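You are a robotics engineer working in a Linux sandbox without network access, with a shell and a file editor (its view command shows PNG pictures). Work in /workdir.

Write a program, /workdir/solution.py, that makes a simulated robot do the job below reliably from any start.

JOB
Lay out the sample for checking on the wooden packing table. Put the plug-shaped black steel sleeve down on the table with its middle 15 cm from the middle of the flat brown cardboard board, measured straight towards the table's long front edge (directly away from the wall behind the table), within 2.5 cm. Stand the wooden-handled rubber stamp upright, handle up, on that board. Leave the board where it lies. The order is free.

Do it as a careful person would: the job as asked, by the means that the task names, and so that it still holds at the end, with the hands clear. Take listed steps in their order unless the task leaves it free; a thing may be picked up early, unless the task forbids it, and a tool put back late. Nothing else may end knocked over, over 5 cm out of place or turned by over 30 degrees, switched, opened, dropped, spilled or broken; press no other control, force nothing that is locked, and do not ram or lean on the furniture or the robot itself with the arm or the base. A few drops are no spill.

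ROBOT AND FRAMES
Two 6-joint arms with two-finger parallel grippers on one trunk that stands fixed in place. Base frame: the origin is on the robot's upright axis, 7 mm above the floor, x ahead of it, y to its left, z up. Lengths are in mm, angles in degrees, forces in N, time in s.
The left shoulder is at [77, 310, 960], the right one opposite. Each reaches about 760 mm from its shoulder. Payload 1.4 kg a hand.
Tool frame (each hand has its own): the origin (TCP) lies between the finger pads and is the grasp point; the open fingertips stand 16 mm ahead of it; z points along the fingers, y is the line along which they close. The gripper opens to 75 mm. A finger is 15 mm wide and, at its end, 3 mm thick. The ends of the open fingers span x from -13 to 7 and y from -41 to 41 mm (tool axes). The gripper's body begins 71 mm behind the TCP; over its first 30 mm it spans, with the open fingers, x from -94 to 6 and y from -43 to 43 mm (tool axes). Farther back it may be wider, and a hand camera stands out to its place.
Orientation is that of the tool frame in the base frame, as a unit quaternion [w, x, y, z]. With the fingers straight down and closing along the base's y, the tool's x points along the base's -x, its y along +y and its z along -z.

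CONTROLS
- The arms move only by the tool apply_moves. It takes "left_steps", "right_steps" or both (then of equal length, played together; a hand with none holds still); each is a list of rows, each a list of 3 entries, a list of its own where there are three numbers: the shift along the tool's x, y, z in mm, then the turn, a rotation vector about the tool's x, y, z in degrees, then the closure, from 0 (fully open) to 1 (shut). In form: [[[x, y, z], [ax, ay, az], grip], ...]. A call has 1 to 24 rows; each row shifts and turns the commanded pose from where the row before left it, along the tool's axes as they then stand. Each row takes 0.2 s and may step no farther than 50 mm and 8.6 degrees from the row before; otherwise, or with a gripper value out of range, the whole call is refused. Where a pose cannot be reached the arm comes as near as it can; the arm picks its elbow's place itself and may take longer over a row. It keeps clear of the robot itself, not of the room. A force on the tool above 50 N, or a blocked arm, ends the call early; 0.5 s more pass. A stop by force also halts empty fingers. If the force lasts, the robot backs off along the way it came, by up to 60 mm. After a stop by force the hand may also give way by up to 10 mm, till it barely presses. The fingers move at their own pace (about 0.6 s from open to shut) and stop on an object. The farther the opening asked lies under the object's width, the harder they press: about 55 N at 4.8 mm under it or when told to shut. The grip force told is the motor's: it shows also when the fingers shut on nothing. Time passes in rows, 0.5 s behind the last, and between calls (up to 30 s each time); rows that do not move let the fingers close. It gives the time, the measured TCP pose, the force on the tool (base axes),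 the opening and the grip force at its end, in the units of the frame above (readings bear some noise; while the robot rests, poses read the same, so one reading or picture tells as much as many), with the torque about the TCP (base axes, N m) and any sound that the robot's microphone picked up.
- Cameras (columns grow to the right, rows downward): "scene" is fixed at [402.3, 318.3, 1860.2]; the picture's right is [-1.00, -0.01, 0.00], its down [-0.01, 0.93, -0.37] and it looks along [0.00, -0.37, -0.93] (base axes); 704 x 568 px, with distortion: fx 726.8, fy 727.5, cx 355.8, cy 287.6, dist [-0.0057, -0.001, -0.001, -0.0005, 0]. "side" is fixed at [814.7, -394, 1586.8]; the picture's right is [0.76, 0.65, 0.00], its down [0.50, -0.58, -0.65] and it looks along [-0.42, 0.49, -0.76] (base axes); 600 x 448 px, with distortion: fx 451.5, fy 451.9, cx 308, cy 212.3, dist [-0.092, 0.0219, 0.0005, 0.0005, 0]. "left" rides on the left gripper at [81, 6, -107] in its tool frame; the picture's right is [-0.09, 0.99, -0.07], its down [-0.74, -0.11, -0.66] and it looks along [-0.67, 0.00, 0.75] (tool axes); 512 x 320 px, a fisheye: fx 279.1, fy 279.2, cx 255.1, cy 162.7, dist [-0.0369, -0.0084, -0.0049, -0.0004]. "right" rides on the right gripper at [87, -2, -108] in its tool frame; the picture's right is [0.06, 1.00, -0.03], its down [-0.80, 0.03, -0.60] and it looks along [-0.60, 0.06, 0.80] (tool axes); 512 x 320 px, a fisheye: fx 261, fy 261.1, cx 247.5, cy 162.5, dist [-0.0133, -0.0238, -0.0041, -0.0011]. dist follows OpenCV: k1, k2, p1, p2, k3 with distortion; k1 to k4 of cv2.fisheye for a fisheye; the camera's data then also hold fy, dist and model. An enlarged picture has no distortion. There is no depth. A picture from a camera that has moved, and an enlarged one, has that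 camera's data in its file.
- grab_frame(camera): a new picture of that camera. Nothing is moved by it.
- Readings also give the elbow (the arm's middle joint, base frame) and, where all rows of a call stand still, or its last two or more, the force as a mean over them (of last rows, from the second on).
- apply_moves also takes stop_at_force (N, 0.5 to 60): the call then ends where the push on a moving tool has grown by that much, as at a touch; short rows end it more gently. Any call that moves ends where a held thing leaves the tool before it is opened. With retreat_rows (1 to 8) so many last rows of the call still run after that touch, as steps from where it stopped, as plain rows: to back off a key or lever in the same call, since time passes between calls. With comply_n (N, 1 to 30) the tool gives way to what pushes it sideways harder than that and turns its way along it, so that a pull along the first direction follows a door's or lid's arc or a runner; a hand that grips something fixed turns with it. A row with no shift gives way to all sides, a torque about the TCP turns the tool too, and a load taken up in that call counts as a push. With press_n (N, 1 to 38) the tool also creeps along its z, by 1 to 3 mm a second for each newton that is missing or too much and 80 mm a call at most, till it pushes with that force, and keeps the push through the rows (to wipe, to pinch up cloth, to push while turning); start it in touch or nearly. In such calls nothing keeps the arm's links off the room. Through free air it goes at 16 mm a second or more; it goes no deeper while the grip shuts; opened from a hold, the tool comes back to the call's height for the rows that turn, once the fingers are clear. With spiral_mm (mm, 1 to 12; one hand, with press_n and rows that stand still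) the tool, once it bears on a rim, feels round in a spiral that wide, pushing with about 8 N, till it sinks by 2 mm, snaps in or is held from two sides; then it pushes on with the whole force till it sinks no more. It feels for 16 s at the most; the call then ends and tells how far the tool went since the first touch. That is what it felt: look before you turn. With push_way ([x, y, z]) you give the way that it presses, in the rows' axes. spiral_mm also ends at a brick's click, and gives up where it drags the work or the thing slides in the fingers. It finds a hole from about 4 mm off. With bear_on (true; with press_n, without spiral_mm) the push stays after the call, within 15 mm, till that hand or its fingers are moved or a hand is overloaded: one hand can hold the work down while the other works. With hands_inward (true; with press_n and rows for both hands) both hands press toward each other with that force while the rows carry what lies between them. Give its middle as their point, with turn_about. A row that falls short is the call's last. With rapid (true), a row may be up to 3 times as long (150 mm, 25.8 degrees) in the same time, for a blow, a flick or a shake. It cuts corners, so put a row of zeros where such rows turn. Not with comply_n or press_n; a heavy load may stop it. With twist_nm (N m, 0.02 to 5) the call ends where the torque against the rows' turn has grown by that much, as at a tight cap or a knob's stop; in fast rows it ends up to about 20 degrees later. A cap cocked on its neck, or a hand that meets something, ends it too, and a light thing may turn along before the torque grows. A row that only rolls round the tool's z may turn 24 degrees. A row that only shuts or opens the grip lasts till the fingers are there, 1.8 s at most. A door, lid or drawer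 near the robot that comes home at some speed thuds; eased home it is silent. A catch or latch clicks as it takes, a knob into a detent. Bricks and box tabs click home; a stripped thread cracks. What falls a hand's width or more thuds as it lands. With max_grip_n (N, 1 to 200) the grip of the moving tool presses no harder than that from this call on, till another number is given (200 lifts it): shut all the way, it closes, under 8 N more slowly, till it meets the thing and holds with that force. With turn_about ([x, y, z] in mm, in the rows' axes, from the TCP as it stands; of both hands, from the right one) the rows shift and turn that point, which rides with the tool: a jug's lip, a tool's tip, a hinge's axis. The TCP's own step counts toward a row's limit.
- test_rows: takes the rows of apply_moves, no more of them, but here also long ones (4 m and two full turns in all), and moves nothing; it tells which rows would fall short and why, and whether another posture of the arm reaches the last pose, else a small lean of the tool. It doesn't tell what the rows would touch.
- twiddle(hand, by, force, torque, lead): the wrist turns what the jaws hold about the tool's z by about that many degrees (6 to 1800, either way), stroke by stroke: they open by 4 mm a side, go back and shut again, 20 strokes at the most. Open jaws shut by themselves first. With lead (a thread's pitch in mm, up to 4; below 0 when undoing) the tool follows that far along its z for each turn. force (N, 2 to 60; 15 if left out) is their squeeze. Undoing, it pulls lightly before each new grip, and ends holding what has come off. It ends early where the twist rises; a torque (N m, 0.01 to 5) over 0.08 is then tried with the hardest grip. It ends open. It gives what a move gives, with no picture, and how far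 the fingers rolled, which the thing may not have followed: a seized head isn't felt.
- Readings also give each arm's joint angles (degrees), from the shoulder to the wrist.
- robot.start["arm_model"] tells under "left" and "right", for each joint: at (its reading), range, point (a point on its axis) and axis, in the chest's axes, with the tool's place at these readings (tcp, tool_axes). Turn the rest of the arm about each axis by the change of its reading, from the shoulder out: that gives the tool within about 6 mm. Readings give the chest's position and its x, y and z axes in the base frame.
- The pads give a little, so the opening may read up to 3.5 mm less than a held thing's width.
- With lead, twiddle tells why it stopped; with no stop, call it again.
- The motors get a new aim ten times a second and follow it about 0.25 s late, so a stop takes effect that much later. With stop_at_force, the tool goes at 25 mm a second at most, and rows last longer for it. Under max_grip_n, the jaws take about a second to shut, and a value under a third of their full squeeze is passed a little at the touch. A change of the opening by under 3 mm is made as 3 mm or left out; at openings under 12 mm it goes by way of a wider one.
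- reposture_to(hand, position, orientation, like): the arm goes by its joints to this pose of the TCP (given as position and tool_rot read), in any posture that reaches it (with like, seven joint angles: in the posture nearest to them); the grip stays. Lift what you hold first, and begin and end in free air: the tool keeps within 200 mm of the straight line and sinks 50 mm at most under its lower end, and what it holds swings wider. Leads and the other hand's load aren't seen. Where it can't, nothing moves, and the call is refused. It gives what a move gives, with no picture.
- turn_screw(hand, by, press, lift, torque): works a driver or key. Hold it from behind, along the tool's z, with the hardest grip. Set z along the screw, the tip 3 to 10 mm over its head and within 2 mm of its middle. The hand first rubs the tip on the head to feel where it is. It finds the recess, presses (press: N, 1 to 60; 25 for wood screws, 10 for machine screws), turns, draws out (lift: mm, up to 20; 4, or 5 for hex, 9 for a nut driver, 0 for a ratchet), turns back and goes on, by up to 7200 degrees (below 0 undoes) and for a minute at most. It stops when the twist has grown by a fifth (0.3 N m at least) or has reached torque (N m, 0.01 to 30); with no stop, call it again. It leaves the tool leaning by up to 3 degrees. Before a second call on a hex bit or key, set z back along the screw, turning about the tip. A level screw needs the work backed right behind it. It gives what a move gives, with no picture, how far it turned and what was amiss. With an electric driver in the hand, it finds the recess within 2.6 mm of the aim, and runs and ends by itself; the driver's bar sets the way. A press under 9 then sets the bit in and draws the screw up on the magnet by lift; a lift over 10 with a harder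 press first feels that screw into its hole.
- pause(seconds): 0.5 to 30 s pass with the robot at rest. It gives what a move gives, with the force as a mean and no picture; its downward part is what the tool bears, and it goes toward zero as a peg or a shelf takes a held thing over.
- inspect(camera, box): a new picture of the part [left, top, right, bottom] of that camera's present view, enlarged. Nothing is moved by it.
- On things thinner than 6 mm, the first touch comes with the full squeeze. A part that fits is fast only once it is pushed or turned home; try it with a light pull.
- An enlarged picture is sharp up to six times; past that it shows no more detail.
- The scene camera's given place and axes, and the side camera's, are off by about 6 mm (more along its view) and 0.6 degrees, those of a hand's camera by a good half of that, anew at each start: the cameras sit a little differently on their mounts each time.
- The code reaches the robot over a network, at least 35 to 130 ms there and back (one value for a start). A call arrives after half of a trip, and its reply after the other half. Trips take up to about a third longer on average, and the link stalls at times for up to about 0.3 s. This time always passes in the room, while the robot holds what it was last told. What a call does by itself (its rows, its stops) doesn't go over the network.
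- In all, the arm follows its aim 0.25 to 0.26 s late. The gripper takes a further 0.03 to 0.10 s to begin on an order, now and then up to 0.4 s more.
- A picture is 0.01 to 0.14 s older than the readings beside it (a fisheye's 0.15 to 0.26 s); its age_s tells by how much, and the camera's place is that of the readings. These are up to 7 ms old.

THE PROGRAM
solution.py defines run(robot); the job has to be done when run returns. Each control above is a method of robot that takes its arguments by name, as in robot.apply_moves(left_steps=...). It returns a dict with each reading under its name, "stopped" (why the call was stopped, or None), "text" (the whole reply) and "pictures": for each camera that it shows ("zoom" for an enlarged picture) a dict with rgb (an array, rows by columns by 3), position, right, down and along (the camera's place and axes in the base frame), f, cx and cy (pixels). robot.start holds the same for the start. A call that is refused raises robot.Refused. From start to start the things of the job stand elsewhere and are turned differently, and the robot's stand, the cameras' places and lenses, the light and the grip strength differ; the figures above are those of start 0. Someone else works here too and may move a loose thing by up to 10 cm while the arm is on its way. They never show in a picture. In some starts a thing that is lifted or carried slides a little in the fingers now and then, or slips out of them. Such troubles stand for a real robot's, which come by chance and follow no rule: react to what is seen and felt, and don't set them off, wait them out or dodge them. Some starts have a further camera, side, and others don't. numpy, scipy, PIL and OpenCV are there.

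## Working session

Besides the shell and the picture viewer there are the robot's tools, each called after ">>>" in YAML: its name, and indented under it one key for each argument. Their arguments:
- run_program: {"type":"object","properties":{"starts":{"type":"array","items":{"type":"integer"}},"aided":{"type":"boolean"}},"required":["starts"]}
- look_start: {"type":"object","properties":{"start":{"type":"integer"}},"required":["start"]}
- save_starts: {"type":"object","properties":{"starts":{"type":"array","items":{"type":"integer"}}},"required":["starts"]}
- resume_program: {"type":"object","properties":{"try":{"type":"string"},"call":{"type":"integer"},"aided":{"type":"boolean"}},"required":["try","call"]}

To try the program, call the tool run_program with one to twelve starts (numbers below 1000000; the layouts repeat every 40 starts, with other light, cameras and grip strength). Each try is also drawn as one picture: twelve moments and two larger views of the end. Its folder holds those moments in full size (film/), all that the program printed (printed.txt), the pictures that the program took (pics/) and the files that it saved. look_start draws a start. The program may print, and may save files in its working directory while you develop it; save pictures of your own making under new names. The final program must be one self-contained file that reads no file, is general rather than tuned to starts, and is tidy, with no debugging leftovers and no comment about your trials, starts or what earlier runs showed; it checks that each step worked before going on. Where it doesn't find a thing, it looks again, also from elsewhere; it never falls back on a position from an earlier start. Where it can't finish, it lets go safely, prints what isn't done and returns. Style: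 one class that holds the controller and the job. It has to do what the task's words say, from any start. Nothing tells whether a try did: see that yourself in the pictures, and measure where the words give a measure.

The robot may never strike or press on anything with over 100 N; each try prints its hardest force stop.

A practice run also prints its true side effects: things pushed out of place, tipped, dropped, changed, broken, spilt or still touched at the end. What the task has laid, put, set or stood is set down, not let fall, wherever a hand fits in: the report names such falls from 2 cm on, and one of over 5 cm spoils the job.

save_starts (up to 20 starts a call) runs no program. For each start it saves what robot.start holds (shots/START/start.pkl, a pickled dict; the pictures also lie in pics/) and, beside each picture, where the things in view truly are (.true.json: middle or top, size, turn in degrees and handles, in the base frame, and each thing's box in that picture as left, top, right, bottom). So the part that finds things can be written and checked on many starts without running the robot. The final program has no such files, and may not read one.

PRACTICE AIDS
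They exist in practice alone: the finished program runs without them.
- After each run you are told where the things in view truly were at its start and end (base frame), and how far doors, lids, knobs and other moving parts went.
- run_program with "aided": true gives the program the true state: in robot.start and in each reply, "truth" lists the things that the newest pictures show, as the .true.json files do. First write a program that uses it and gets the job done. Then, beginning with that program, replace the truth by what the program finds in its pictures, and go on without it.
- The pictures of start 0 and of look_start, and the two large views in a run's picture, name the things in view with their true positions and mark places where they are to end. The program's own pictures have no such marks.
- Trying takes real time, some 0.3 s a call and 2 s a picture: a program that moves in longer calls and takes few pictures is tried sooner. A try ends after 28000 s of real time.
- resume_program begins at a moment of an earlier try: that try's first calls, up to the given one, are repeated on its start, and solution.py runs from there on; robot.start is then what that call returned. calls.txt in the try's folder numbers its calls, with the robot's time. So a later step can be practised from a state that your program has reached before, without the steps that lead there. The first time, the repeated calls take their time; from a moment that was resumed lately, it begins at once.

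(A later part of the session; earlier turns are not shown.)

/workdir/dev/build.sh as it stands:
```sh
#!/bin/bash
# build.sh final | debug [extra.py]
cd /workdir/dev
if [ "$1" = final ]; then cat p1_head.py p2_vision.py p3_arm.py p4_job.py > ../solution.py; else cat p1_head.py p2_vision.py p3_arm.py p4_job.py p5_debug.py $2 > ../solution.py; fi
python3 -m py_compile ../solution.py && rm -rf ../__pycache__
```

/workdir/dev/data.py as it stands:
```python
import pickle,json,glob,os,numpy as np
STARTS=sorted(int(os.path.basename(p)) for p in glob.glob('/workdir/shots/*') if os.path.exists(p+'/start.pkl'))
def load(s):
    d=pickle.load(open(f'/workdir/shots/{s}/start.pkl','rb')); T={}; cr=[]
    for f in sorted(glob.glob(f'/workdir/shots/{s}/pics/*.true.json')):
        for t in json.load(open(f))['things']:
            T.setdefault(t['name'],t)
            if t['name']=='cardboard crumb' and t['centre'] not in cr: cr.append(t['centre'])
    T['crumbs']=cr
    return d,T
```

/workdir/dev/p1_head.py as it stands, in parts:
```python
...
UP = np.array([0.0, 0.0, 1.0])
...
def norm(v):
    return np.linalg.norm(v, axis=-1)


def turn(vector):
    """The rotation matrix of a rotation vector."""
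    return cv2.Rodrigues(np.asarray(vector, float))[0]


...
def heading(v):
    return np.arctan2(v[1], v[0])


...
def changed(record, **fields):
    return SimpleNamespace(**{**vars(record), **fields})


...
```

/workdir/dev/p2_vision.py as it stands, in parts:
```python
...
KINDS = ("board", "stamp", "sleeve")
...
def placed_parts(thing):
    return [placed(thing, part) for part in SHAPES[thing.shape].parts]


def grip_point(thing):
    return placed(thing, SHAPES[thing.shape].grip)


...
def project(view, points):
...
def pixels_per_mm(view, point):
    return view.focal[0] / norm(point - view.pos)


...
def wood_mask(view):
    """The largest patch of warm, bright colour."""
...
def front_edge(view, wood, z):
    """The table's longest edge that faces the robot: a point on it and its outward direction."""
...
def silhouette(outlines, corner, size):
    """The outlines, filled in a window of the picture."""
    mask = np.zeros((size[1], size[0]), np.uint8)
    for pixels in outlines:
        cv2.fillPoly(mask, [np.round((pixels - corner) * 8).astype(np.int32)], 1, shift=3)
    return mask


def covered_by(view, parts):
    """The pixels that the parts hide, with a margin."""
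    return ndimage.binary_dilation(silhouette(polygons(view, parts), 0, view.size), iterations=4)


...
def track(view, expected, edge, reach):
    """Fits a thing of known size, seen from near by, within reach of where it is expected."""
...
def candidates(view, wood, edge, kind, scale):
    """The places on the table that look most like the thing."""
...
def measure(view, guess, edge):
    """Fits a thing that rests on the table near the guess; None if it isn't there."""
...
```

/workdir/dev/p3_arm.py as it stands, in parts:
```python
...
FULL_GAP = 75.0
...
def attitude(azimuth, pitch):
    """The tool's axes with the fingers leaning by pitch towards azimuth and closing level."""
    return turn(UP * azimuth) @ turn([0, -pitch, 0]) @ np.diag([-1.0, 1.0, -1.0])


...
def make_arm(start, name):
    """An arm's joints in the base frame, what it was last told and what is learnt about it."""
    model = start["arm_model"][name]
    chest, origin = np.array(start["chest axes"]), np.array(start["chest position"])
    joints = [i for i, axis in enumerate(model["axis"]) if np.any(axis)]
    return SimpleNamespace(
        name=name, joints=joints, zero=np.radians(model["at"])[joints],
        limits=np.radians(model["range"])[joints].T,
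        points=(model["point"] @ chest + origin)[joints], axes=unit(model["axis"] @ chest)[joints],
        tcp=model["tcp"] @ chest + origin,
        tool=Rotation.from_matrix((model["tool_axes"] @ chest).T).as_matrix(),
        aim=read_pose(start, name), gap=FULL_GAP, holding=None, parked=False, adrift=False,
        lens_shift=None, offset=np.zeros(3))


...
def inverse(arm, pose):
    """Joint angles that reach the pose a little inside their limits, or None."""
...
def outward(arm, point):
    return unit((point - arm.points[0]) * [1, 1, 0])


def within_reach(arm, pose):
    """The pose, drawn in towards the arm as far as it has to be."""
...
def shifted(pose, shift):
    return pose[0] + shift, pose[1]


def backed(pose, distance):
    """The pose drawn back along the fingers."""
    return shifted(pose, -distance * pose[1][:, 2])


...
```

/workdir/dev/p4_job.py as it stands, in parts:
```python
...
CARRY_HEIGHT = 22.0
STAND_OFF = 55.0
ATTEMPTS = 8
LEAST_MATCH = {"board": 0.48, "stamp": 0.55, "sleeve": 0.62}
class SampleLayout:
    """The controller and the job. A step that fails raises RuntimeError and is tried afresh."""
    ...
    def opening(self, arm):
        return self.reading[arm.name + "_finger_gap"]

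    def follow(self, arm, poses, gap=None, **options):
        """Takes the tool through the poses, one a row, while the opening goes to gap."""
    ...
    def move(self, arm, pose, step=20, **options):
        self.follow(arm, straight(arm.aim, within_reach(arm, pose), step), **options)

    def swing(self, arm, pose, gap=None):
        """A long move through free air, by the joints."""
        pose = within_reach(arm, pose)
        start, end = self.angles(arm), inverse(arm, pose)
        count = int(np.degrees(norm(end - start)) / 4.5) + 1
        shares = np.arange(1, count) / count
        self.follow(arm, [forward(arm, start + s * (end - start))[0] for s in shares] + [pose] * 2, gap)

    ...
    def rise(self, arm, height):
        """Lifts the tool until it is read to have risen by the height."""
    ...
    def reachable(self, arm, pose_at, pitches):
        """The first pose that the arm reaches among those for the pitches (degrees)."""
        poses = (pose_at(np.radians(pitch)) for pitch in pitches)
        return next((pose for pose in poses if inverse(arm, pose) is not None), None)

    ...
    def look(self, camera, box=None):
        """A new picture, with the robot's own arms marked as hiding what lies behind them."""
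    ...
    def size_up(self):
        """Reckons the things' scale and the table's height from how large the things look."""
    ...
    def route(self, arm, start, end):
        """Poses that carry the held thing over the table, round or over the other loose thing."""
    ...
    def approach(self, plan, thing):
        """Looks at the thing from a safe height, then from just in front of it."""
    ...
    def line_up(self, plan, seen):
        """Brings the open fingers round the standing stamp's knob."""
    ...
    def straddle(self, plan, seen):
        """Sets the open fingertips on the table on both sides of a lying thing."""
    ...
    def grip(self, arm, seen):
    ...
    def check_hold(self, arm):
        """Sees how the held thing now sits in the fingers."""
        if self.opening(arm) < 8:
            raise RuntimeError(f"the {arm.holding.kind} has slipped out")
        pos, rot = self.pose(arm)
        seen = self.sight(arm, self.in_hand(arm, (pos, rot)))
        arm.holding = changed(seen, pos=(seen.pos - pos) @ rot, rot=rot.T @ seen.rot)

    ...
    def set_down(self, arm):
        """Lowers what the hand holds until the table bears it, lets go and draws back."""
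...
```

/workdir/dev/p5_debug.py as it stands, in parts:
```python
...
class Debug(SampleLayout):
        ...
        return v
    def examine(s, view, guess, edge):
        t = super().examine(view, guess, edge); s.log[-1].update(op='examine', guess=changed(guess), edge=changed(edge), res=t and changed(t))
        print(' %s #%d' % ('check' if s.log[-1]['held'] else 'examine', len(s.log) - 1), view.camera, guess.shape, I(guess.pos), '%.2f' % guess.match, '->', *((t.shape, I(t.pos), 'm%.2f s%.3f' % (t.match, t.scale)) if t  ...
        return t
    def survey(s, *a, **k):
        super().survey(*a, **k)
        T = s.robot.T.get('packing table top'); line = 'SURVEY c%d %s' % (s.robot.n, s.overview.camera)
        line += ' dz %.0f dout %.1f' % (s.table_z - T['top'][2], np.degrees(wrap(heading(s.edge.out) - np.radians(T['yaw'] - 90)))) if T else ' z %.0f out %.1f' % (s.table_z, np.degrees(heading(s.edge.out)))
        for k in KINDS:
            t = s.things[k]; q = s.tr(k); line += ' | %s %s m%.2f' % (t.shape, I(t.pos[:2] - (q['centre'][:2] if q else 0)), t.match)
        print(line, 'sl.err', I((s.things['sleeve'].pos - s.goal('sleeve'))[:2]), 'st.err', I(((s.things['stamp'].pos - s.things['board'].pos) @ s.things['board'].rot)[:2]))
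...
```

```bash
cd /workdir/dev && cat p4_job.py
```

```text
# ---------------------------------------------------------------- the job

SLEEVE_DISTANCE = 150.0
CARRY_HEIGHT = 22.0
STAND_OFF = 55.0
ATTEMPTS = 8
LEAST_MATCH = {"board": 0.48, "stamp": 0.55, "sleeve": 0.62}


class SampleLayout:
    """The controller and the job. A step that fails raises RuntimeError and is tried afresh."""

    def __init__(self, robot):
        self.robot = robot
        self.reading = robot.start
        self.arms = [make_arm(robot.start, name) for name in ("left", "right")]
        self.cameras = [name for name in ("scene", "side") if name in robot.start["pictures"]]
        self.things = {}
        self.edge = None
        self.overview = None
        self.table_z = TABLE_HEIGHT
        self.scales = None

    def run(self):
        undone = ["stamp", "sleeve"]
        for attempt in range(ATTEMPTS + 1):
            try:
                self.park()
                self.survey()
                undone = self.undone()
                if not undone or attempt == ATTEMPTS:
                    break
                self.transfer(undone[0])
            except (RuntimeError, self.robot.Refused) as trouble:
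                print(f"Trouble: {trouble}")
                self.let_go()
        print("Not done: " + ", ".join(undone) if undone else "Done.")

    # ------------------------------------------------------------ moving

    def pose(self, arm):
        return read_pose(self.reading, arm.name)

    def angles(self, arm):
        return np.radians(self.reading[arm.name + "_joint angles"])[arm.joints]

    def opening(self, arm):
        return self.reading[arm.name + "_finger_gap"]

    def follow(self, arm, poses, gap=None, **options):
        """Takes the tool through the poses, one a row, while the opening goes to gap."""
        gaps = np.linspace(arm.gap, arm.gap if gap is None else gap, len(poses) + 1)[1:]
        for first in range(0, len(poses), 24):
            rows = []
            for pose, arm.gap in list(zip(poses, gaps))[first:first + 24]:
                pos, rot = arm.aim
                rows.append([((pose[0] - pos) @ rot).tolist(),
                             np.degrees(turn_vector(rot.T @ pose[1])).tolist(),
                             float(np.clip(1 - arm.gap / FULL_GAP, 0, 1))])
                arm.aim = pose
            self.reading = self.robot.apply_moves(**{arm.name + "_steps": rows}, **options)
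            if self.reading["stopped"] or "out of reach" in self.reading["text"]:
                arm.aim, arm.adrift = self.pose(arm), True
                raise RuntimeError(self.reading["stopped"] or f"the {arm.name} arm fell short")

    def move(self, arm, pose, step=20, **options):
        self.follow(arm, straight(arm.aim, within_reach(arm, pose), step), **options)

    def swing(self, arm, pose, gap=None):
        """A long move through free air, by the joints."""
        pose = within_reach(arm, pose)
        start, end = self.angles(arm), inverse(arm, pose)
        count = int(np.degrees(norm(end - start)) / 4.5) + 1
        shares = np.arange(1, count) / count
        self.follow(arm, [forward(arm, start + s * (end - start))[0] for s in shares] + [pose] * 2, gap)

    def ease(self, arm, pose, gap=None):
        """A slow move that aims beyond the pose by as much as the soft joints now trail."""
        lead = np.clip(arm.aim[0] - self.pose(arm)[0], -12, 12)
        way = straight(arm.aim, within_reach(arm, shifted(pose, lead)), 8)
        self.follow(arm, way + way[-1:] * 2, gap)

    def trim(self, arm, shift):
        """A small shift, mostly by the wrist, as the big joints stick when they change direction."""
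        angles = inverse(arm, within_reach(arm, arm.aim))
        (pos, _), points, axes = forward(arm, angles)
        shares = np.array([1.0, 0.5, 0.5, 3.0, 1.5, 0.0])
        levers = np.cross(axes, pos - points).T * shares
        step = shares * (levers.T @ np.linalg.solve(levers @ levers.T + 60 ** 2 * np.eye(3), shift))
        way = straight(arm.aim, within_reach(arm, forward(arm, angles + step)[0]), 8)
        self.follow(arm, way + way[-1:] * 2)

    def rise(self, arm, height):
        """Lifts the tool until it is read to have risen by the height."""
        top = self.pose(arm)[0][2] + height
        self.move(arm, shifted(arm.aim, UP * (top - arm.aim[0][2])), 8)
        for _ in range(3):
            missing = top - self.pose(arm)[0][2]
            if missing > 3:
                self.move(arm, shifted(arm.aim, UP * missing), 8)

    def touch_down(self, arm):
        """Lowers the tool until it stops following, then takes the load off what it rests on."""
        heights = [self.pose(arm)[0][2]]
        while len(heights) < 36:
            self.move(arm, shifted(arm.aim, -4 * UP))
            heights.append(self.pose(arm)[0][2])
            lag = heights[-1] - arm.aim[0][2]
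            stalled = len(heights) > 3 and heights[-4] - heights[-1] < 3
            if stalled and lag > (13 if heights[0] - heights[-1] > 9 else 22):
                self.move(arm, shifted(arm.aim, UP * (lag - 3)), 8)
                return
        raise RuntimeError("the hand doesn't meet the table")

    def reachable(self, arm, pose_at, pitches):
        """The first pose that the arm reaches among those for the pitches (degrees)."""
        poses = (pose_at(np.radians(pitch)) for pitch in pitches)
        return next((pose for pose in poses if inverse(arm, pose) is not None), None)

    def park(self):
        """Lifts the hands and draws them back, clear of the table and of the cameras' view."""
        for arm in self.arms:
            if arm.parked:
                continue
            pos, rot = arm.aim
            side = np.cross(outward(arm, pos), UP)
            height = self.table_z + (130 if self.scales else 180)
            way, tilt = [], 0
            for z in np.arange(pos[2] + 15, height, 15):
                for tilt in range(tilt, tilt + 8, 2):
                    pose = np.r_[pos[:2], z], turn(side * np.radians(tilt)) @ rot
                    if inverse(arm, pose) is not None:
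                        break
                else:
                    pos = pos + 12 * np.cross(side, UP)
                    pose = np.r_[pos[:2], z], pose[1]
                way.append(pose)
            self.follow(arm, way)
            rest = np.r_[arm.points[0, :2] + [175, 0], 1085], attitude(0, np.radians(30))
            self.swing(arm, rest, FULL_GAP)
            if arm.adrift:
                self.reading = self.robot.reposture_to(
                    hand=arm.name, position=rest[0].tolist(), like=self.reading[arm.name + "_joint angles"],
                    orientation=np.roll(Rotation.from_matrix(rest[1]).as_quat(), 1).tolist())
            arm.parked, arm.adrift = True, False

    # ------------------------------------------------------------ looking

    def look(self, camera, box=None):
        """A new picture, with the robot's own arms marked as hiding what lies behind them."""
        carrier = next((arm for arm in self.arms if arm.name == camera), None)
        if box is None:
            view = make_view(self.robot.grab_frame(camera=camera)["pictures"][camera])
        else:
            view = make_view(self.robot.inspect(camera=camera, box=box)["pictures"]["zoom"])
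        if carrier and carrier.lens_shift is None and carrier.gap == FULL_GAP and box is None:
            carrier.lens_shift = find_lens_shift(view, self.pose(carrier), self.opening(carrier))
        if carrier and carrier.lens_shift is not None:
            view.pos += self.pose(carrier)[1] @ carrier.lens_shift
        parts = []
        for arm in [carrier] if carrier else self.arms:
            pos, rot = self.pose(arm)
            hand = [pos + part @ rot.T for part in hand_parts(self.opening(arm))]
            joints = forward(arm, self.angles(arm))[1]
            link = lathe((30, -42), (52, 0), (30, 42))
            links = [np.vstack([a + link, b + link]) for a, b in zip(joints, joints[1:])]
            parts += hand[:3] if carrier else hand + links
        view.hidden = ndimage.binary_dilation(silhouette(view, parts, 0, view.size), iterations=4)
        view.camera = camera
        return view

    def examine(self, view, guess, edge):
        """Measures a thing in an enlarged picture of where it seems to be; None if it isn't there."""
        half = (170 if guess.kind == "board" else 130) * pixels_per_mm(view, guess.pos)
        half = min(half, min(view.size) / 2)
        middle = np.clip(project(view, guess.pos)[0], half, view.size - half)
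        box = [int(value) for value in np.r_[middle - half, middle + half]]
        thing = measure(self.look(view.camera, box), guess, edge)
        return thing if thing and thing.match > LEAST_MATCH[thing.kind] else None

    def search(self, view, edge, kind):
        """The best of the places where the thing seems to be, or None."""
        fits = []
        for guess in candidates(view, view.wood, edge, kind, self.scales[kind] if self.scales else 1)[:4]:
            thing = self.examine(view, guess, edge)
            if thing:
                fits.append(thing)
                if thing.match > LEAST_MATCH[kind] + 0.14:
                    break
        return max(fits, key=lambda thing: thing.match, default=None)

    def survey(self):
        """Finds the table's front edge, the board, the stamp and the sleeve."""
        things = {}
        for camera in self.cameras:
            view = self.look(camera)
            view.wood = wood_mask(view)
            edge = front_edge(view, view.wood, self.table_z)
            if edge is None:
                continue
            if not things:
                self.edge, self.overview = edge, view
            for kind in KINDS:
                thing = things.get(kind) or self.search(view, edge, kind)
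                if thing:
                    things[kind] = thing
            if len(things) == len(KINDS):
                break
        else:
            raise RuntimeError("can't see the " + " or the ".join(set(KINDS) - set(things)))
        self.things = things
        if not self.scales:
            self.size_up()
        for kind, thing in things.items():
            thing.scale = self.scales[kind]

    def size_up(self):
        """Reckons the things' scale and the table's height from how large the things look."""
        scale = np.median([thing.scale for thing in self.things.values()])
        eye = self.overview.pos
        factor = eye[2] / (TABLE_HEIGHT * scale + eye[2] - self.table_z)
        for thing in self.things.values():
            thing.pos = eye + factor * (thing.pos - eye)
        self.scales = {kind: factor * (thing.scale + 2 * scale) / 3 for kind, thing in self.things.items()}
        self.edge.point = eye + factor * (self.edge.point - eye)
        self.table_z = self.edge.point[2]

    def sight(self, arm, expected, reach=25):
        """Where the hand's camera sees the thing, in the frame of that arm's readings.

        The shiny sleeve's size tells its distance poorly, so it is kept at the expected height.
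        """
        view = self.look(arm.name)
        like = likeness_near(view, expected, self.edge)
        point = grip_point(expected)
        across = np.linalg.svd([point - view.pos])[2][1:]
        rates = project(view, point + across) - project(view, point)
        shift = np.linalg.solve(rates.T, slide(view, like, expected, reach)[1]) @ across
        thing = fit_outline(view, like, changed(expected, pos=expected.pos + shift),
                            np.array([14, 14, 14, 0.06, 0.06, 0.1, 0]))
        if thing.match < 0.45:
            raise RuntimeError(f"the {expected.kind} isn't where it was expected")
        if thing.kind == "sleeve":
            ray = grip_point(thing) - view.pos
            thing.pos = thing.pos + ray * (expected.pos - thing.pos)[2] / ray[2]
            thing.rot = turn(UP * heading(thing.rot[:, 0]))
        return thing

    # ------------------------------------------------------------ planning

    def goal(self, kind):
        board = self.things["board"]
        if kind == "stamp":
            return placed(board, UP * BOARD_SIZE[2])
        return board.pos + SLEEVE_DISTANCE * self.edge.out

    def undone(self):
        stamp, sleeve, board = (self.things[kind] for kind in ("stamp", "sleeve", "board"))
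        off_middle = np.abs((stamp.pos - board.pos) @ board.rot)[:2]
        done = {"stamp": stamp.shape == "stamp" and np.all(off_middle < [40, 18]),
                "sleeve": norm((sleeve.pos - self.goal("sleeve"))[:2]) < 16}
        return [kind for kind in done if not done[kind]]

    def grasp_pose(self, thing, plan):
        """The tool's pose round the stamp's knob, or round a lying thing, tips on the table."""
        if thing.shape == "stamp":
            return grip_point(thing) + 2 * plan.take[:, 0], plan.take
        lie = wrap(2 * (heading(thing.rot[:, 0]) - plan.lie)) / 2
        rot = turn(UP * lie) @ plan.take
        pose = grip_point(thing) + rot[:, 0] + turn(UP * lie) @ plan.short, rot
        return backed(pose, (lowest_tip(pose) - thing.pos[2]) / rot[2, 2])

    def room(self, kind, points, poses):
        """How near the points, fixed to the tool, come to the other loose thing at these poses."""
        other = self.things["sleeve" if kind == "stamp" else "stamp"]
        return distance_from(other, np.vstack([pos + points @ rot.T for pos, rot in poses]))

    def stop_cost(self, plan, kind, pose, heights):
        """What speaks against taking or leaving a thing at this pose; infinite if it can't be done."""
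        hand = hand_points(plan.gap)
        headroom = pose[0][2] + np.min(hand[hand[:, 2] < -30] @ pose[1][2]) - self.table_z
        if headroom < 0:
            return np.inf
        read, slacks = shifted(pose, plan.arm.offset), []
        for needed in [shifted(read, UP * z) for z in heights] + [backed(read, STAND_OFF)]:
            angles = inverse(plan.arm, needed)
            if angles is None:
                return np.inf
            slacks.append(slack(plan.arm, angles))
        room = self.room(kind, hand, [pose, backed(pose, STAND_OFF)])
        lacking = np.maximum(0, [35 - room, 32 - headroom, 36 - min(slacks), 14 - min(slacks)])
        return lacking @ [1.0, 0.8, 0.6, 1.5]

    def takes(self, arm, thing):
        """The ways to take hold of the thing. A steep lean reaches far but costs accuracy."""
        here = bearing(arm, thing.pos)
        plan = SimpleNamespace(arm=arm, gap=FULL_GAP)
        if thing.shape == "stamp":
            return [changed(plan, take=attitude(here + swerve, np.radians(pitch)),
                            cost=pitch + 8 * abs(swerve))
                    for pitch in range(30, 69, 2) for swerve in np.radians([0, -25, 25])]
        swerve = wrap(2 * (heading(thing.rot[:, 0]) - here)) / 2
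        plan = changed(plan, gap=58.0, lie=here + swerve)
        return [changed(plan, take=attitude(plan.lie + skew, np.radians(pitch)),
                        short=turn(UP * plan.lie) @ [-short, 0, 0], cost=pitch + short + 70 * abs(skew))
                for pitch in range(15, 52, 3) for short in (0, 18)
                for skew in -np.sign(swerve) * np.radians([0, 12, 24])]

    def puts(self, plan, thing, goal):
        """The ways to leave the thing at the goal, each with the turn that it gets on the way.

        The stamp may go a little along the board, where that spares the arm a long reach.
        """
        along = self.things["board"].rot[:, 0]
        along = along * np.sign((plan.arm.points[0] - goal) @ along)
        straight_on = bearing(plan.arm, goal) - heading(plan.take[:, 2])
        options = []
        for swerve in np.radians([0, -25, 25]):
            change = turn(UP * (straight_on + swerve))
            option = changed(plan, change=change, nudge=np.zeros(3), cost=plan.cost + 8 * abs(swerve))
            options.append(option)
            if thing.kind == "stamp":
                option.cost += 12 * norm(np.cross(change @ thing.rot[:, 0], along))
                options.append(changed(option, nudge=22 * along, cost=option.cost + 12))
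        return options

    def plan(self, thing, goal, arms):
        """The best way to take the thing to the goal with one of the arms, or None."""
        best = SimpleNamespace(cost=np.inf)
        for plan in sorted((plan for arm in arms for plan in self.takes(arm, thing)),
                           key=lambda plan: plan.cost):
            if plan.cost > best.cost:
                break
            pos, rot = self.grasp_pose(thing, plan)
            plan.cost += self.stop_cost(plan, thing.kind, (pos, rot), [10])
            for option in self.puts(plan, thing, goal):
                if option.cost < best.cost:
                    put = goal + option.nudge + option.change @ (pos - thing.pos), option.change @ rot
                    option.cost += self.stop_cost(option, thing.kind, put, [25, -25])
                    best = min(best, option, key=lambda plan: plan.cost)
        return best if best.cost < np.inf else None

    def route(self, arm, start, end):
        """Poses that carry the held thing over the table, round or over the other loose thing."""
        held = [placed(arm.holding, part) for part in SHAPES[arm.holding.shape].parts]
        points = np.vstack([hand_points(30), *held, (held[0] + held[0].mean(axis=0)) / 2])
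        aside = unit(np.cross(end[0] - start[0], UP))
        direct = [start] + straight(start, end, 14)
        bow = np.sin(np.linspace(0, np.pi, len(direct))).clip(0) ** 0.6
        ways = []
        for bulge in [aside * d for d in (0, 40, -40, 80, -80, 130, -130)] + [UP * 20]:
            corners = [shifted(pose, share * bulge) for pose, share in zip(direct, bow)]
            beyond = [(pos - arm.offset - self.edge.point) @ self.edge.out for pos, _ in corners]
            if ways and (max(beyond) > max(-30, beyond[0], beyond[-1]) + 1
                         or any(inverse(arm, pose) is None for pose in corners)):
                continue
            way = [pose for a, b in zip(corners, corners[1:]) for pose in straight(a, b, 16)]
            ways.append((min(22, self.room(arm.holding.kind, points,
                                           [shifted(pose, -arm.offset) for pose in way])), way))
        return max(ways, key=lambda option: round(option[0] / 3))[1]

    # ------------------------------------------------------------ handling

    def transfer(self, kind):
        thing, goal = self.things[kind], self.goal(kind)
        plan = self.plan(thing, goal, self.arms)
        if plan is None:
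            raise RuntimeError(f"no arm can take the {kind} to its place")
        seen = self.approach(plan, thing)
        plan = self.plan(thing, goal, [plan.arm]) or plan
        seen = self.line_up(plan, seen) if thing.shape == "stamp" else self.straddle(plan, seen)
        self.grip(plan.arm, seen)
        self.carry(plan)
        self.set_down(plan.arm)

    def approach(self, plan, thing):
        """Looks at the thing from a safe height, then from just in front of it."""
        arm = plan.arm
        expected = changed(thing, pos=thing.pos + arm.offset / 2)

        def lookout(pitch):
            rot = attitude(heading(plan.take[:, 2]), pitch)
            return grip_point(expected) - rot @ [-42, 0, 125], rot

        pose = self.reachable(arm, lookout, range(24, 60, 4))
        if pose is None:
            raise RuntimeError(f"can't get a close view of the {thing.kind}")
        arm.parked = False
        self.swing(arm, pose, FULL_GAP)
        seen = self.sight(arm, expected, 55)
        self.ease(arm, backed(self.grasp_pose(seen, plan), STAND_OFF))
        seen = self.sight(arm, seen)
        arm.offset = seen.pos - thing.pos
        return seen

    def line_up(self, plan, seen):
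        """Brings the open fingers round the standing stamp's knob."""
        arm = plan.arm
        for distance in (32, 14, 1):
            self.ease(arm, backed(self.grasp_pose(seen, plan), distance))
            seen = self.sight(arm, seen)
        for _ in range(6):
            pos, rot = self.pose(arm)
            miss = (self.grasp_pose(seen, plan)[0] - pos) @ rot
            if np.all(np.abs(miss + [0, 0, 2]) < [3, 3, 7]):
                return seen
            if miss[2] > 5:
                self.ease(arm, (pos + rot @ (0.8 * miss), arm.aim[1]))
            else:
                self.trim(arm, rot @ np.clip(miss, -10, 10))
            seen = self.sight(arm, seen)
        raise RuntimeError("the fingers don't line up with the stamp")

    def straddle(self, plan, seen):
        """Sets the open fingertips on the table on both sides of a lying thing."""
        arm = plan.arm
        self.ease(arm, shifted(self.grasp_pose(seen, plan), 28 * UP), plan.gap)
        seen = self.sight(arm, seen)
        for _ in range(4):
            pos, rot = self.grasp_pose(seen, plan)
            self.ease(arm, (np.r_[pos[:2], self.pose(arm)[0][2]], rot))
            self.touch_down(arm)
            pos, rot = self.pose(arm)
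            ray = grip_point(seen) - pos - rot @ HAND_LENS
            seen.pos = seen.pos + ray * (lowest_tip((pos, rot)) - seen.pos[2]) / ray[2]
            seen = self.sight(arm, seen)
            miss = (self.grasp_pose(seen, plan)[0] - pos) @ seen.rot
            if np.all(np.abs(miss[:2]) < [9 if seen.kind == "sleeve" else 4, 6]):
                return seen
            self.rise(arm, 16)
        raise RuntimeError(f"the fingers don't line up with the {seen.kind}")

    def grip(self, arm, seen):
        arm.offset = seen.pos - self.things[seen.kind].pos
        width = SHAPES[seen.shape].width * seen.scale
        self.follow(arm, [arm.aim] * 4, width + 2)
        self.follow(arm, [arm.aim] * 2, 0, max_grip_n=45)
        if abs(self.opening(arm) - width + 1.5) > 5:
            raise RuntimeError(f"the grip on the {seen.kind} isn't good")
        pos, rot = self.pose(arm)
        centred = (grip_point(seen) - pos) @ rot * [0, 1, 0]
        arm.holding = changed(seen, pos=(seen.pos - pos) @ rot - centred, rot=rot.T @ seen.rot)

    def in_hand(self, arm, pose):
        return changed(arm.holding, pos=pose[0] + pose[1] @ arm.holding.pos,
                       rot=pose[1] @ arm.holding.rot)

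    def check_hold(self, arm):
        """Sees how the held thing now sits in the fingers."""
        if self.opening(arm) < 8:
            raise RuntimeError(f"the {arm.holding.kind} has slipped out")
        pos, rot = self.pose(arm)
        seen = self.sight(arm, self.in_hand(arm, (pos, rot)))
        arm.holding = changed(seen, pos=(seen.pos - pos) @ rot, rot=rot.T @ seen.rot)

    def carry(self, plan):
        """Takes the held thing to just above its goal, looking there whether that still holds."""
        arm, kind = plan.arm, plan.arm.holding.kind
        rot = plan.change @ arm.aim[1]
        self.rise(arm, CARRY_HEIGHT)
        self.check_hold(arm)

        def above():
            spot = self.goal(kind) + plan.nudge + arm.offset + UP * CARRY_HEIGHT
            return within_reach(arm, (spot - rot @ arm.holding.pos, rot))

        self.follow(arm, self.route(arm, arm.aim, above()) + [above()] * 2)
        for _ in range(3):
            self.check_hold(arm)
            board = self.examine(self.overview, self.things["board"], self.edge)
            if kind == "stamp":
                held = self.in_hand(arm, self.pose(arm))
                seen = self.examine(self.overview, changed(held, pos=held.pos - arm.offset), self.edge)
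                if seen and seen.shape == "stamp":
                    arm.offset = held.pos - seen.pos
            miss = (above()[0] - self.pose(arm)[0]) * [1, 1, 0]
            if norm(miss) < 5:
                break
            self.move(arm, shifted(arm.aim, miss), 8)

    def set_down(self, arm):
        """Lowers what the hand holds until the table bears it, lets go and draws back."""
        self.touch_down(arm)
        width = self.opening(arm)
        arm.gap, arm.holding = width - 6, None
        self.follow(arm, [arm.aim] * 4, width + 8)
        self.follow(arm, [arm.aim] * 3, width + 32)
        self.move(arm, shifted(backed(arm.aim, STAND_OFF), 15 * UP), 12)

    def let_go(self):
        for arm in self.arms:
            if arm.holding and self.opening(arm) > 8:
                self.set_down(arm)
            elif not arm.parked:
                arm.holding = None
                self.follow(arm, [arm.aim] * 3, max(arm.gap, 56))
                self.move(arm, backed(arm.aim, 40), 12)


def run(robot):
    SampleLayout(robot).run()
```

```bash
cd /workdir/dev && python3 - <<'EOF'
import re
s = open('p4_job.py').read()
def rep(a, b, n=1):
    global s
    assert s.count(a) == n, (a, s.count(a))
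    s = s.replace(a, b)
def method(name, text):
    global s
    m = re.search(r'^    def %s\(.*?(?=^    def |^    # ---|^def run)' % name, s, re.S | re.M)
    tail = '\n\n\n' if s[m.end():].startswith('def run') else '\n\n'
    s = s[:m.start()] + text.strip('\n') + tail + s[m.end():]

rep("view.hidden = ndimage.binary_dilation(silhouette(view, parts, 0, view.size), iterations=4)", "view.hidden = covered_by(view, parts)")
method('run', '''
    def run(self):
        undone = ["stamp", "sleeve"]
        for attempt in range(ATTEMPTS + 1):
            try:
                self.clear_hands()
                self.survey()
                undone = self.undone()
                if not undone or attempt == ATTEMPTS:
                    break
                self.transfer(undone[0])
            except self.troubles as trouble:
                print(f"Trouble: {trouble}")
        self.clear_hands()
        print("Not in place: " + ", ".join(undone) if undone else "Done.")
''')
rep("        self.reading = robot.start\n", "        self.reading = robot.start\n        self.troubles = (RuntimeError, robot.Refused)\n")
method('touch_down', '''
    def touch_down(self, arm):
        """Lowers the tool until it stops following, then takes the load off what it rests on."""
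        start = self.pose(arm)[0]
        heights, back = [start[2]], np.zeros(2)
        while len(heights) < 36:
            self.move(arm, shifted(arm.aim, np.r_[back, -4]))
            pos = self.pose(arm)[0]
            back = np.clip((start - pos)[:2] / 2, -2, 2) * (heights[-1] - pos[2] > 1.5)
            heights.append(pos[2])
            lag = pos[2] - arm.aim[0][2]
            stalled = len(heights) > 3 and heights[-4] - pos[2] < 3
            if stalled and lag > (13 if start[2] - pos[2] > 9 else 22):
                self.move(arm, shifted(arm.aim, UP * (lag - 3)), 8)
                return
        raise RuntimeError("the hand doesn't meet the table")
''')
method('park', '''
    def park(self, arm):
        """Lifts the hand and draws it back, clear of the table and of the cameras' view."""
        pos, rot = arm.aim
        side = np.cross(outward(arm, pos), UP)
        height = self.table_z + (130 if self.scales else 180)
        way, tilt = [], 0
        for z in np.arange(pos[2] + 15, height, 15):
            for tilt in range(tilt, tilt + 8, 2):
                pose = np.r_[pos[:2], z], turn(side * np.radians(tilt)) @ rot
                if inverse(arm, pose) is not None:
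                    break
            else:
                pos = pos + 12 * np.cross(side, UP)
                pose = np.r_[pos[:2], z], pose[1]
            way.append(pose)
        self.follow(arm, way)
        rest = np.r_[arm.points[0, :2] + [175, 0], 1085], attitude(0, np.radians(30))
        self.swing(arm, rest, FULL_GAP)
        if arm.adrift:
            self.reading = self.robot.reposture_to(
                hand=arm.name, position=rest[0].tolist(), like=self.reading[arm.name + "_joint angles"],
                orientation=np.roll(Rotation.from_matrix(rest[1]).as_quat(), 1).tolist())
        arm.parked, arm.adrift = True, False

    def clear_hands(self):
        """Leaves both hands empty and at rest, whatever they were doing."""
        for arm in self.arms:
            for step in (self.put_back, self.let_go, self.park, self.park):
                try:
                    if not arm.parked:
                        step(arm)
                except self.troubles as trouble:
                    print(f"Trouble: {trouble}")
''')
method('sight', '''
    def sight(self, arm, expected, reach=25):
        """Where the hand's camera sees the thing, in the frame of that arm's readings."""
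        view = self.look(arm.name)
        if expected.kind == "board":
            view.hidden |= covered_by(view, placed_parts(self.in_hand(arm)))
        thing = track(view, expected, self.edge, reach)
        if thing.match < 0.45:
            raise RuntimeError(f"the {expected.kind} isn't where it was expected")
        return thing
''')
rep('''        pose = grip_point(thing) + rot[:, 0] + turn(UP * lie) @ plan.short, rot
''', '''        pose = grip_point(thing) + rot[:, 0] + turn(UP * lie) @ plan.short, rot
''')
method('transfer', '''
    def transfer(self, kind):
        thing, goal = self.things[kind], self.goal(kind)
        plan = self.plan(thing, goal, self.arms)
        if plan is None:
            raise RuntimeError(f"no arm can take the {kind} to its place")
        seen = self.approach(plan, thing)
        plan = self.plan(thing, goal, [plan.arm]) or plan
        seen = self.line_up(plan, seen) if thing.shape == "stamp" else self.straddle(plan, seen)
        self.grip(plan.arm, seen)
        self.carry(plan)
        self.touch_down(plan.arm)
        self.let_go(plan.arm)
        self.park(plan.arm)
''')
rep('''        seen = self.sight(arm, seen)
        arm.offset = seen.pos - thing.pos
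        return seen
''', '''        seen = self.sight(arm, seen)
        earlier, arm.last_offset = arm.last_offset, seen.pos - thing.pos
        if norm(arm.last_offset[:2]) > 35 and norm((arm.last_offset - earlier)[:2]) > 15:
            raise RuntimeError(f"the {thing.kind} may have been moved")
        arm.offset = arm.last_offset
        return seen
''')
method('in_hand', '''
    def in_hand(self, arm):
        pos, rot = self.pose(arm)
        return changed(arm.holding, pos=pos + rot @ arm.holding.pos, rot=rot @ arm.holding.rot)
''')
rep("self.in_hand(arm, (pos, rot))", "self.in_hand(arm)")
rep('''        arm.holding = changed(seen, pos=(seen.pos - pos) @ rot - centred, rot=rot.T @ seen.rot)
''', '''        arm.holding = changed(seen, pos=(seen.pos - pos) @ rot - centred, rot=rot.T @ seen.rot)
        arm.source = pos + UP * CARRY_HEIGHT, arm.aim[1]
''')
method('carry', '''
    def check_board(self, arm):
        """Sees that the board still lies there. Under the held stamp, the hand's camera has it."""
        board = self.things["board"]
        if arm.holding.kind == "stamp":
            arm.offset = self.sight(arm, changed(board, pos=board.pos + arm.offset), 40).pos - board.pos
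            return
        seen = self.search(self.overview(self.camera), "board")
        if seen and norm(seen.pos - board.pos) > 20:
            raise RuntimeError("the board has been moved")

    def carry(self, plan):
        """Takes the held thing to just above its goal, looking there whether that still holds."""
        arm, kind = plan.arm, plan.arm.holding.kind
        rot = plan.change @ arm.aim[1]
        self.rise(arm, CARRY_HEIGHT)
        self.check_hold(arm)

        def above():
            spot = self.goal(kind) + plan.nudge + arm.offset + UP * CARRY_HEIGHT
            return within_reach(arm, (spot - rot @ arm.holding.pos, rot))

        self.follow(arm, self.route(arm, above()))
        for _ in range(3):
            self.check_hold(arm)
            self.check_board(arm)
            miss = (above()[0] - self.pose(arm)[0]) * [1, 1, 0]
            if norm(miss) < 5:
                break
            self.move(arm, shifted(arm.aim, miss), 8)
''')
s = s[:s.index('    def set_down(')] + '''    def put_back(self, arm):
        """Returns what the hand still holds to the bare spot where it was taken."""
        if arm.holding and self.opening(arm) > 8:
            try:
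                self.follow(arm, self.route(arm, arm.source))
            finally:
                self.touch_down(arm)

    def let_go(self, arm):
        """Opens the fingers gently and draws them back."""
        width, arm.holding = self.opening(arm), None
        if arm.gap < width - 6:
            arm.gap = width - 6
            self.follow(arm, [arm.aim] * 4, width + 8)
        self.follow(arm, [arm.aim] * 3, max(arm.gap, 58))
        self.move(arm, shifted(backed(arm.aim, STAND_OFF), 15 * UP), 12)


def run(robot):
    SampleLayout(robot).run()
'''
rep('''    def route(self, arm, start, end):
        """Poses that carry the held thing over the table, round or over the other loose thing."""
''', '''    def route(self, arm, end):
        """Poses that carry the held thing over the table, round or over the other loose thing."""
        start = arm.aim
''')
rep("return max(ways, key=lambda option: round(option[0] / 3))[1]", "return max(ways, key=lambda option: round(option[0] / 3))[1] + [end] * 2")
method('examine', '''
    def overview(self, camera):
        """A new picture, with the table in it."""
        view = self.look(camera)
        view.wood = wood_mask(view)
        view.edge = front_edge(view, view.wood, self.table_z) if camera in self.cameras else self.edge
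        return view

    def examine(self, view, guess):
        """Measures a thing in an enlarged picture of where it seems to be; None if it isn't there."""
        half = (170 if guess.kind == "board" else 130) * pixels_per_mm(view, guess.pos)
        half = min(half, min(view.size) / 2)
        middle = np.clip(project(view, guess.pos)[0], half, view.size - half)
        box = [int(value) for value in np.r_[middle - half, middle + half]]
        thing = measure(self.look(view.camera, box), guess, view.edge)
        return thing if thing and thing.match > LEAST_MATCH[thing.kind] else None
''')
method('search', '''
    def search(self, view, kind):
        """The best of the places where the thing seems to be, or None."""
        if view.edge is None or not view.wood.any():
            return None
        fits, scale = [], self.scales[kind] if self.scales else 1
        for guess in candidates(view, view.wood, view.edge, kind, scale)[:4]:
            thing = self.examine(view, guess)
            if thing:
                fits.append(thing)
                if thing.match > LEAST_MATCH[kind] + 0.14:
                    break
        return max(fits, key=lambda thing: thing.match, default=None)
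''')
method('survey', '''
    def overviews(self):
        """Pictures of the table: the fixed cameras' first, then more with a hand held out over it."""
        yield from map(self.overview, self.cameras)
        ahead = heading(-self.edge.out) if self.edge else 0
        for arm in self.arms:
            for azimuth in ahead + np.radians([-30, 20]) * np.sign(arm.points[0, 1]):
                spot = np.r_[arm.points[0, :2], self.table_z + 240] + turn(UP * azimuth) @ [380, 0, 0]
                pose = self.reachable(arm, lambda pitch: (spot, attitude(azimuth, pitch)), range(0, 60, 5))
                if pose and spot[1] * np.sign(arm.points[0, 1]) > -60:
                    arm.parked = False
                    self.swing(arm, pose)
                    yield from map(self.overview, [*self.cameras, arm.name])
            self.park(arm)

    def survey(self):
        """Finds the table's front edge, the board, the stamp and the sleeve.

        What only a further picture shows is placed by what that has in common with the first.
        """
        things = {}
        for view in self.overviews():
            found = [thing for thing in (self.search(view, kind) for kind in KINDS) if thing]
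            if view.edge and not things:
                self.edge, self.camera, eye = view.edge, view.camera, view.pos
            shifts = [things[thing.kind].pos - thing.pos for thing in found if thing.kind in things]
            shift = np.mean([shift for shift in shifts if norm(shift) < 90] or [np.zeros(3)], axis=0)
            for thing in found:
                things.setdefault(thing.kind, changed(thing, pos=thing.pos + shift))
            if len(things) == len(KINDS):
                break
        else:
            raise RuntimeError("can't see the " + " or the ".join(set(KINDS) - set(things)))
        self.things = things
        if not self.scales:
            self.size_up(eye)
        for kind, thing in things.items():
            thing.scale = self.scales[kind]
''')
rep("def size_up(self):", "def size_up(self, eye):")
rep("        eye = self.overview.pos\n", "")
open('p4_job.py', 'w').write(s)

s = open('p3_arm.py').read()
rep("lens_shift=None, offset=np.zeros(3))", "source=None, lens_shift=None, offset=np.zeros(3), last_offset=np.zeros(3))")
open('p3_arm.py', 'w').write(s)

s = open('p5_debug.py').read()
rep("def examine(s, view, guess, edge):\n        t = super().examine(view, guess, edge);", "def examine(s, view, guess):\n        edge = view.edge; t = super().examine(view, guess);")
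rep("s.overview.camera", "s.camera")
open('p5_debug.py', 'w').write(s)
EOF
cat > ed.py <<'EOF'
import re
class F:
    def __init__(s, name): s.name = '/workdir/dev/' + name; s.s = open(s.name).read()
    def rep(s, a, b, n=1):
        assert s.s.count(a) == n, (a, s.s.count(a)); s.s = s.s.replace(a, b)
    def method(s, name, text):
        m = re.search(r'^    def %s\(.*?(?=^    def |^    # ---|^def run)' % name, s.s, re.S | re.M)
        tail = '\n\n\n' if s.s[m.end():].startswith('def run') else '\n\n'
        s.s = s.s[:m.start()] + (text.strip('\n') + tail if text else '') + s.s[m.end():]
    def func(s, name, text):
        m = re.search(r'^def %s\(.*?(?=^def |^# ---|^@|^[A-Z_]+ =|\Z)' % name, s.s, re.S | re.M)
        s.s = s.s[:m.start()] + (text.strip('\n') + '\n\n\n' if text else '') + s.s[m.end():]
    def save(s): open(s.name, 'w').write(s.s)
EOF
./build.sh debug && cat t4.py t12.py | head -70; nproc
```

```text
exec(open('p1_head.py').read()+open('p2_vision.py').read())
from data import *; import sys,time
np.set_printoptions(precision=1,suppress=True,linewidth=200)
cam=sys.argv[1]; N={'board':('cardboard offcut',150,0),'stamp':('rubber stamp',78,2),'sleeve':('steel sleeve',80,0)}
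for s in ([int(a) for a in sys.argv[2:]] or STARTS):
    d,T=load(s); t0=time.time(); v=make_view(d['pictures'][cam]); w=wood_mask(v); z=T['packing table top']['top'][2]
    e=front_edge(v,w,TABLE_HEIGHT)
    if e is None: print(s,'NO EDGE'); continue
    line=f"{s:3d} e{np.degrees(wrap(heading(e.out)-np.radians(T['packing table top']['yaw']-90))):5.1f} "
    k=(v.pos[2]-z)/(v.pos[2]-TABLE_HEIGHT)
    for kind in KINDS:
        c=candidates(v,w,e,kind,1.0); m=sorted([x for x in (measure(v,g,e) for g in c[:3]) if x],key=lambda t:-t.match); t=T[N[kind][0]]
        if not m: line+=f'| {kind} NONE {[round(g.match,2) for g in c]}'; continue
        b=m[0]; p=v.pos+(b.pos-v.pos)*k; er=p[:2]-t['centre'][:2]
        line+=f"| {b.shape} {er[0]:3.0f} {er[1]:3.0f} y{np.degrees(wrap(2*(heading(b.rot[:,0])-np.radians(t['yaw'])))/2):3.0f} s{b.scale*k/(t['size'][N[kind][2]]/N[kind][1]):.3f} c{'/'.join('%.2f'%g.match for g in c[:2])} m{'/'.join('%.2f'%g.match for g in m[:2])} "
    print(line,'%.1fs'%(time.time()-t0))
# summary of t4 output
import sys,re,numpy as np
R={k:[] for k in range(3)}
for l in sys.stdin:
    p=l.split('|')
    for k,q in enumerate(p[1:]):
        m=re.search(r'([a-z ]+?) +(-?\d+) +(-?\d+) y *(-?\d+) s([\d.]+) c\S+ m(\S+)',q)
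        if not m or m[1].strip() not in('board','stamp','sleeve') or np.hypot(int(m[2]),int(m[3]))>35 or float(m[6].split('/')[0])<0.66: print(p[0],q[:90])
        if m: R[k].append([float(m[5])]+[float(x) for x in (m[6]+'/0').split('/')[:2]])
for k in R:
    a=np.array(R[k]); print(k,'scale',np.percentile(a[:,0],[3,50,97]).round(3),'match',np.percentile(a[:,1],[3,50]).round(2),'2nd',np.sort(a[:,2])[-6:])
2
```

```bash
cd /workdir/dev && time (python3 t4.py scene | python3 t12.py)
```

```text
  0 e -1.0   board  -6   1 y -1 s1.007 c0.58 m0.59 
 19 e  0.1   stamp  -2  -1 y -1 s0.889 c0.44 m0.54 
 23 e -0.1   sleeve -115   5 y 28 s0.937 c0.51/0.48 m0.52/0.50  0.8s

 25 e -0.6   sleeve -12 -10 y -0 s1.258 c0.55/0.51 m0.59/0.56  1.3s

 43 e  1.0   board -27  -2 y  2 s0.983 c0.54 m0.59 
 52 e -0.1   board   1   9 y  1 s0.970 c0.60/0.35 m0.63 
0 scale [0.961 0.985 1.005] match [0.6  0.75] 2nd [0.   0.   0.   0.   0.49 0.55]
1 scale [0.944 0.995 1.02 ] match [0.75 0.84] 2nd [0.   0.   0.   0.48 0.53 0.57]
2 scale [0.964 0.985 1.215] match [0.6  0.88] 2nd [0.58 0.58 0.78 0.84 0.85 0.91]
real	0m44.619s
user	0m43.942s
sys	0m0.651s
```

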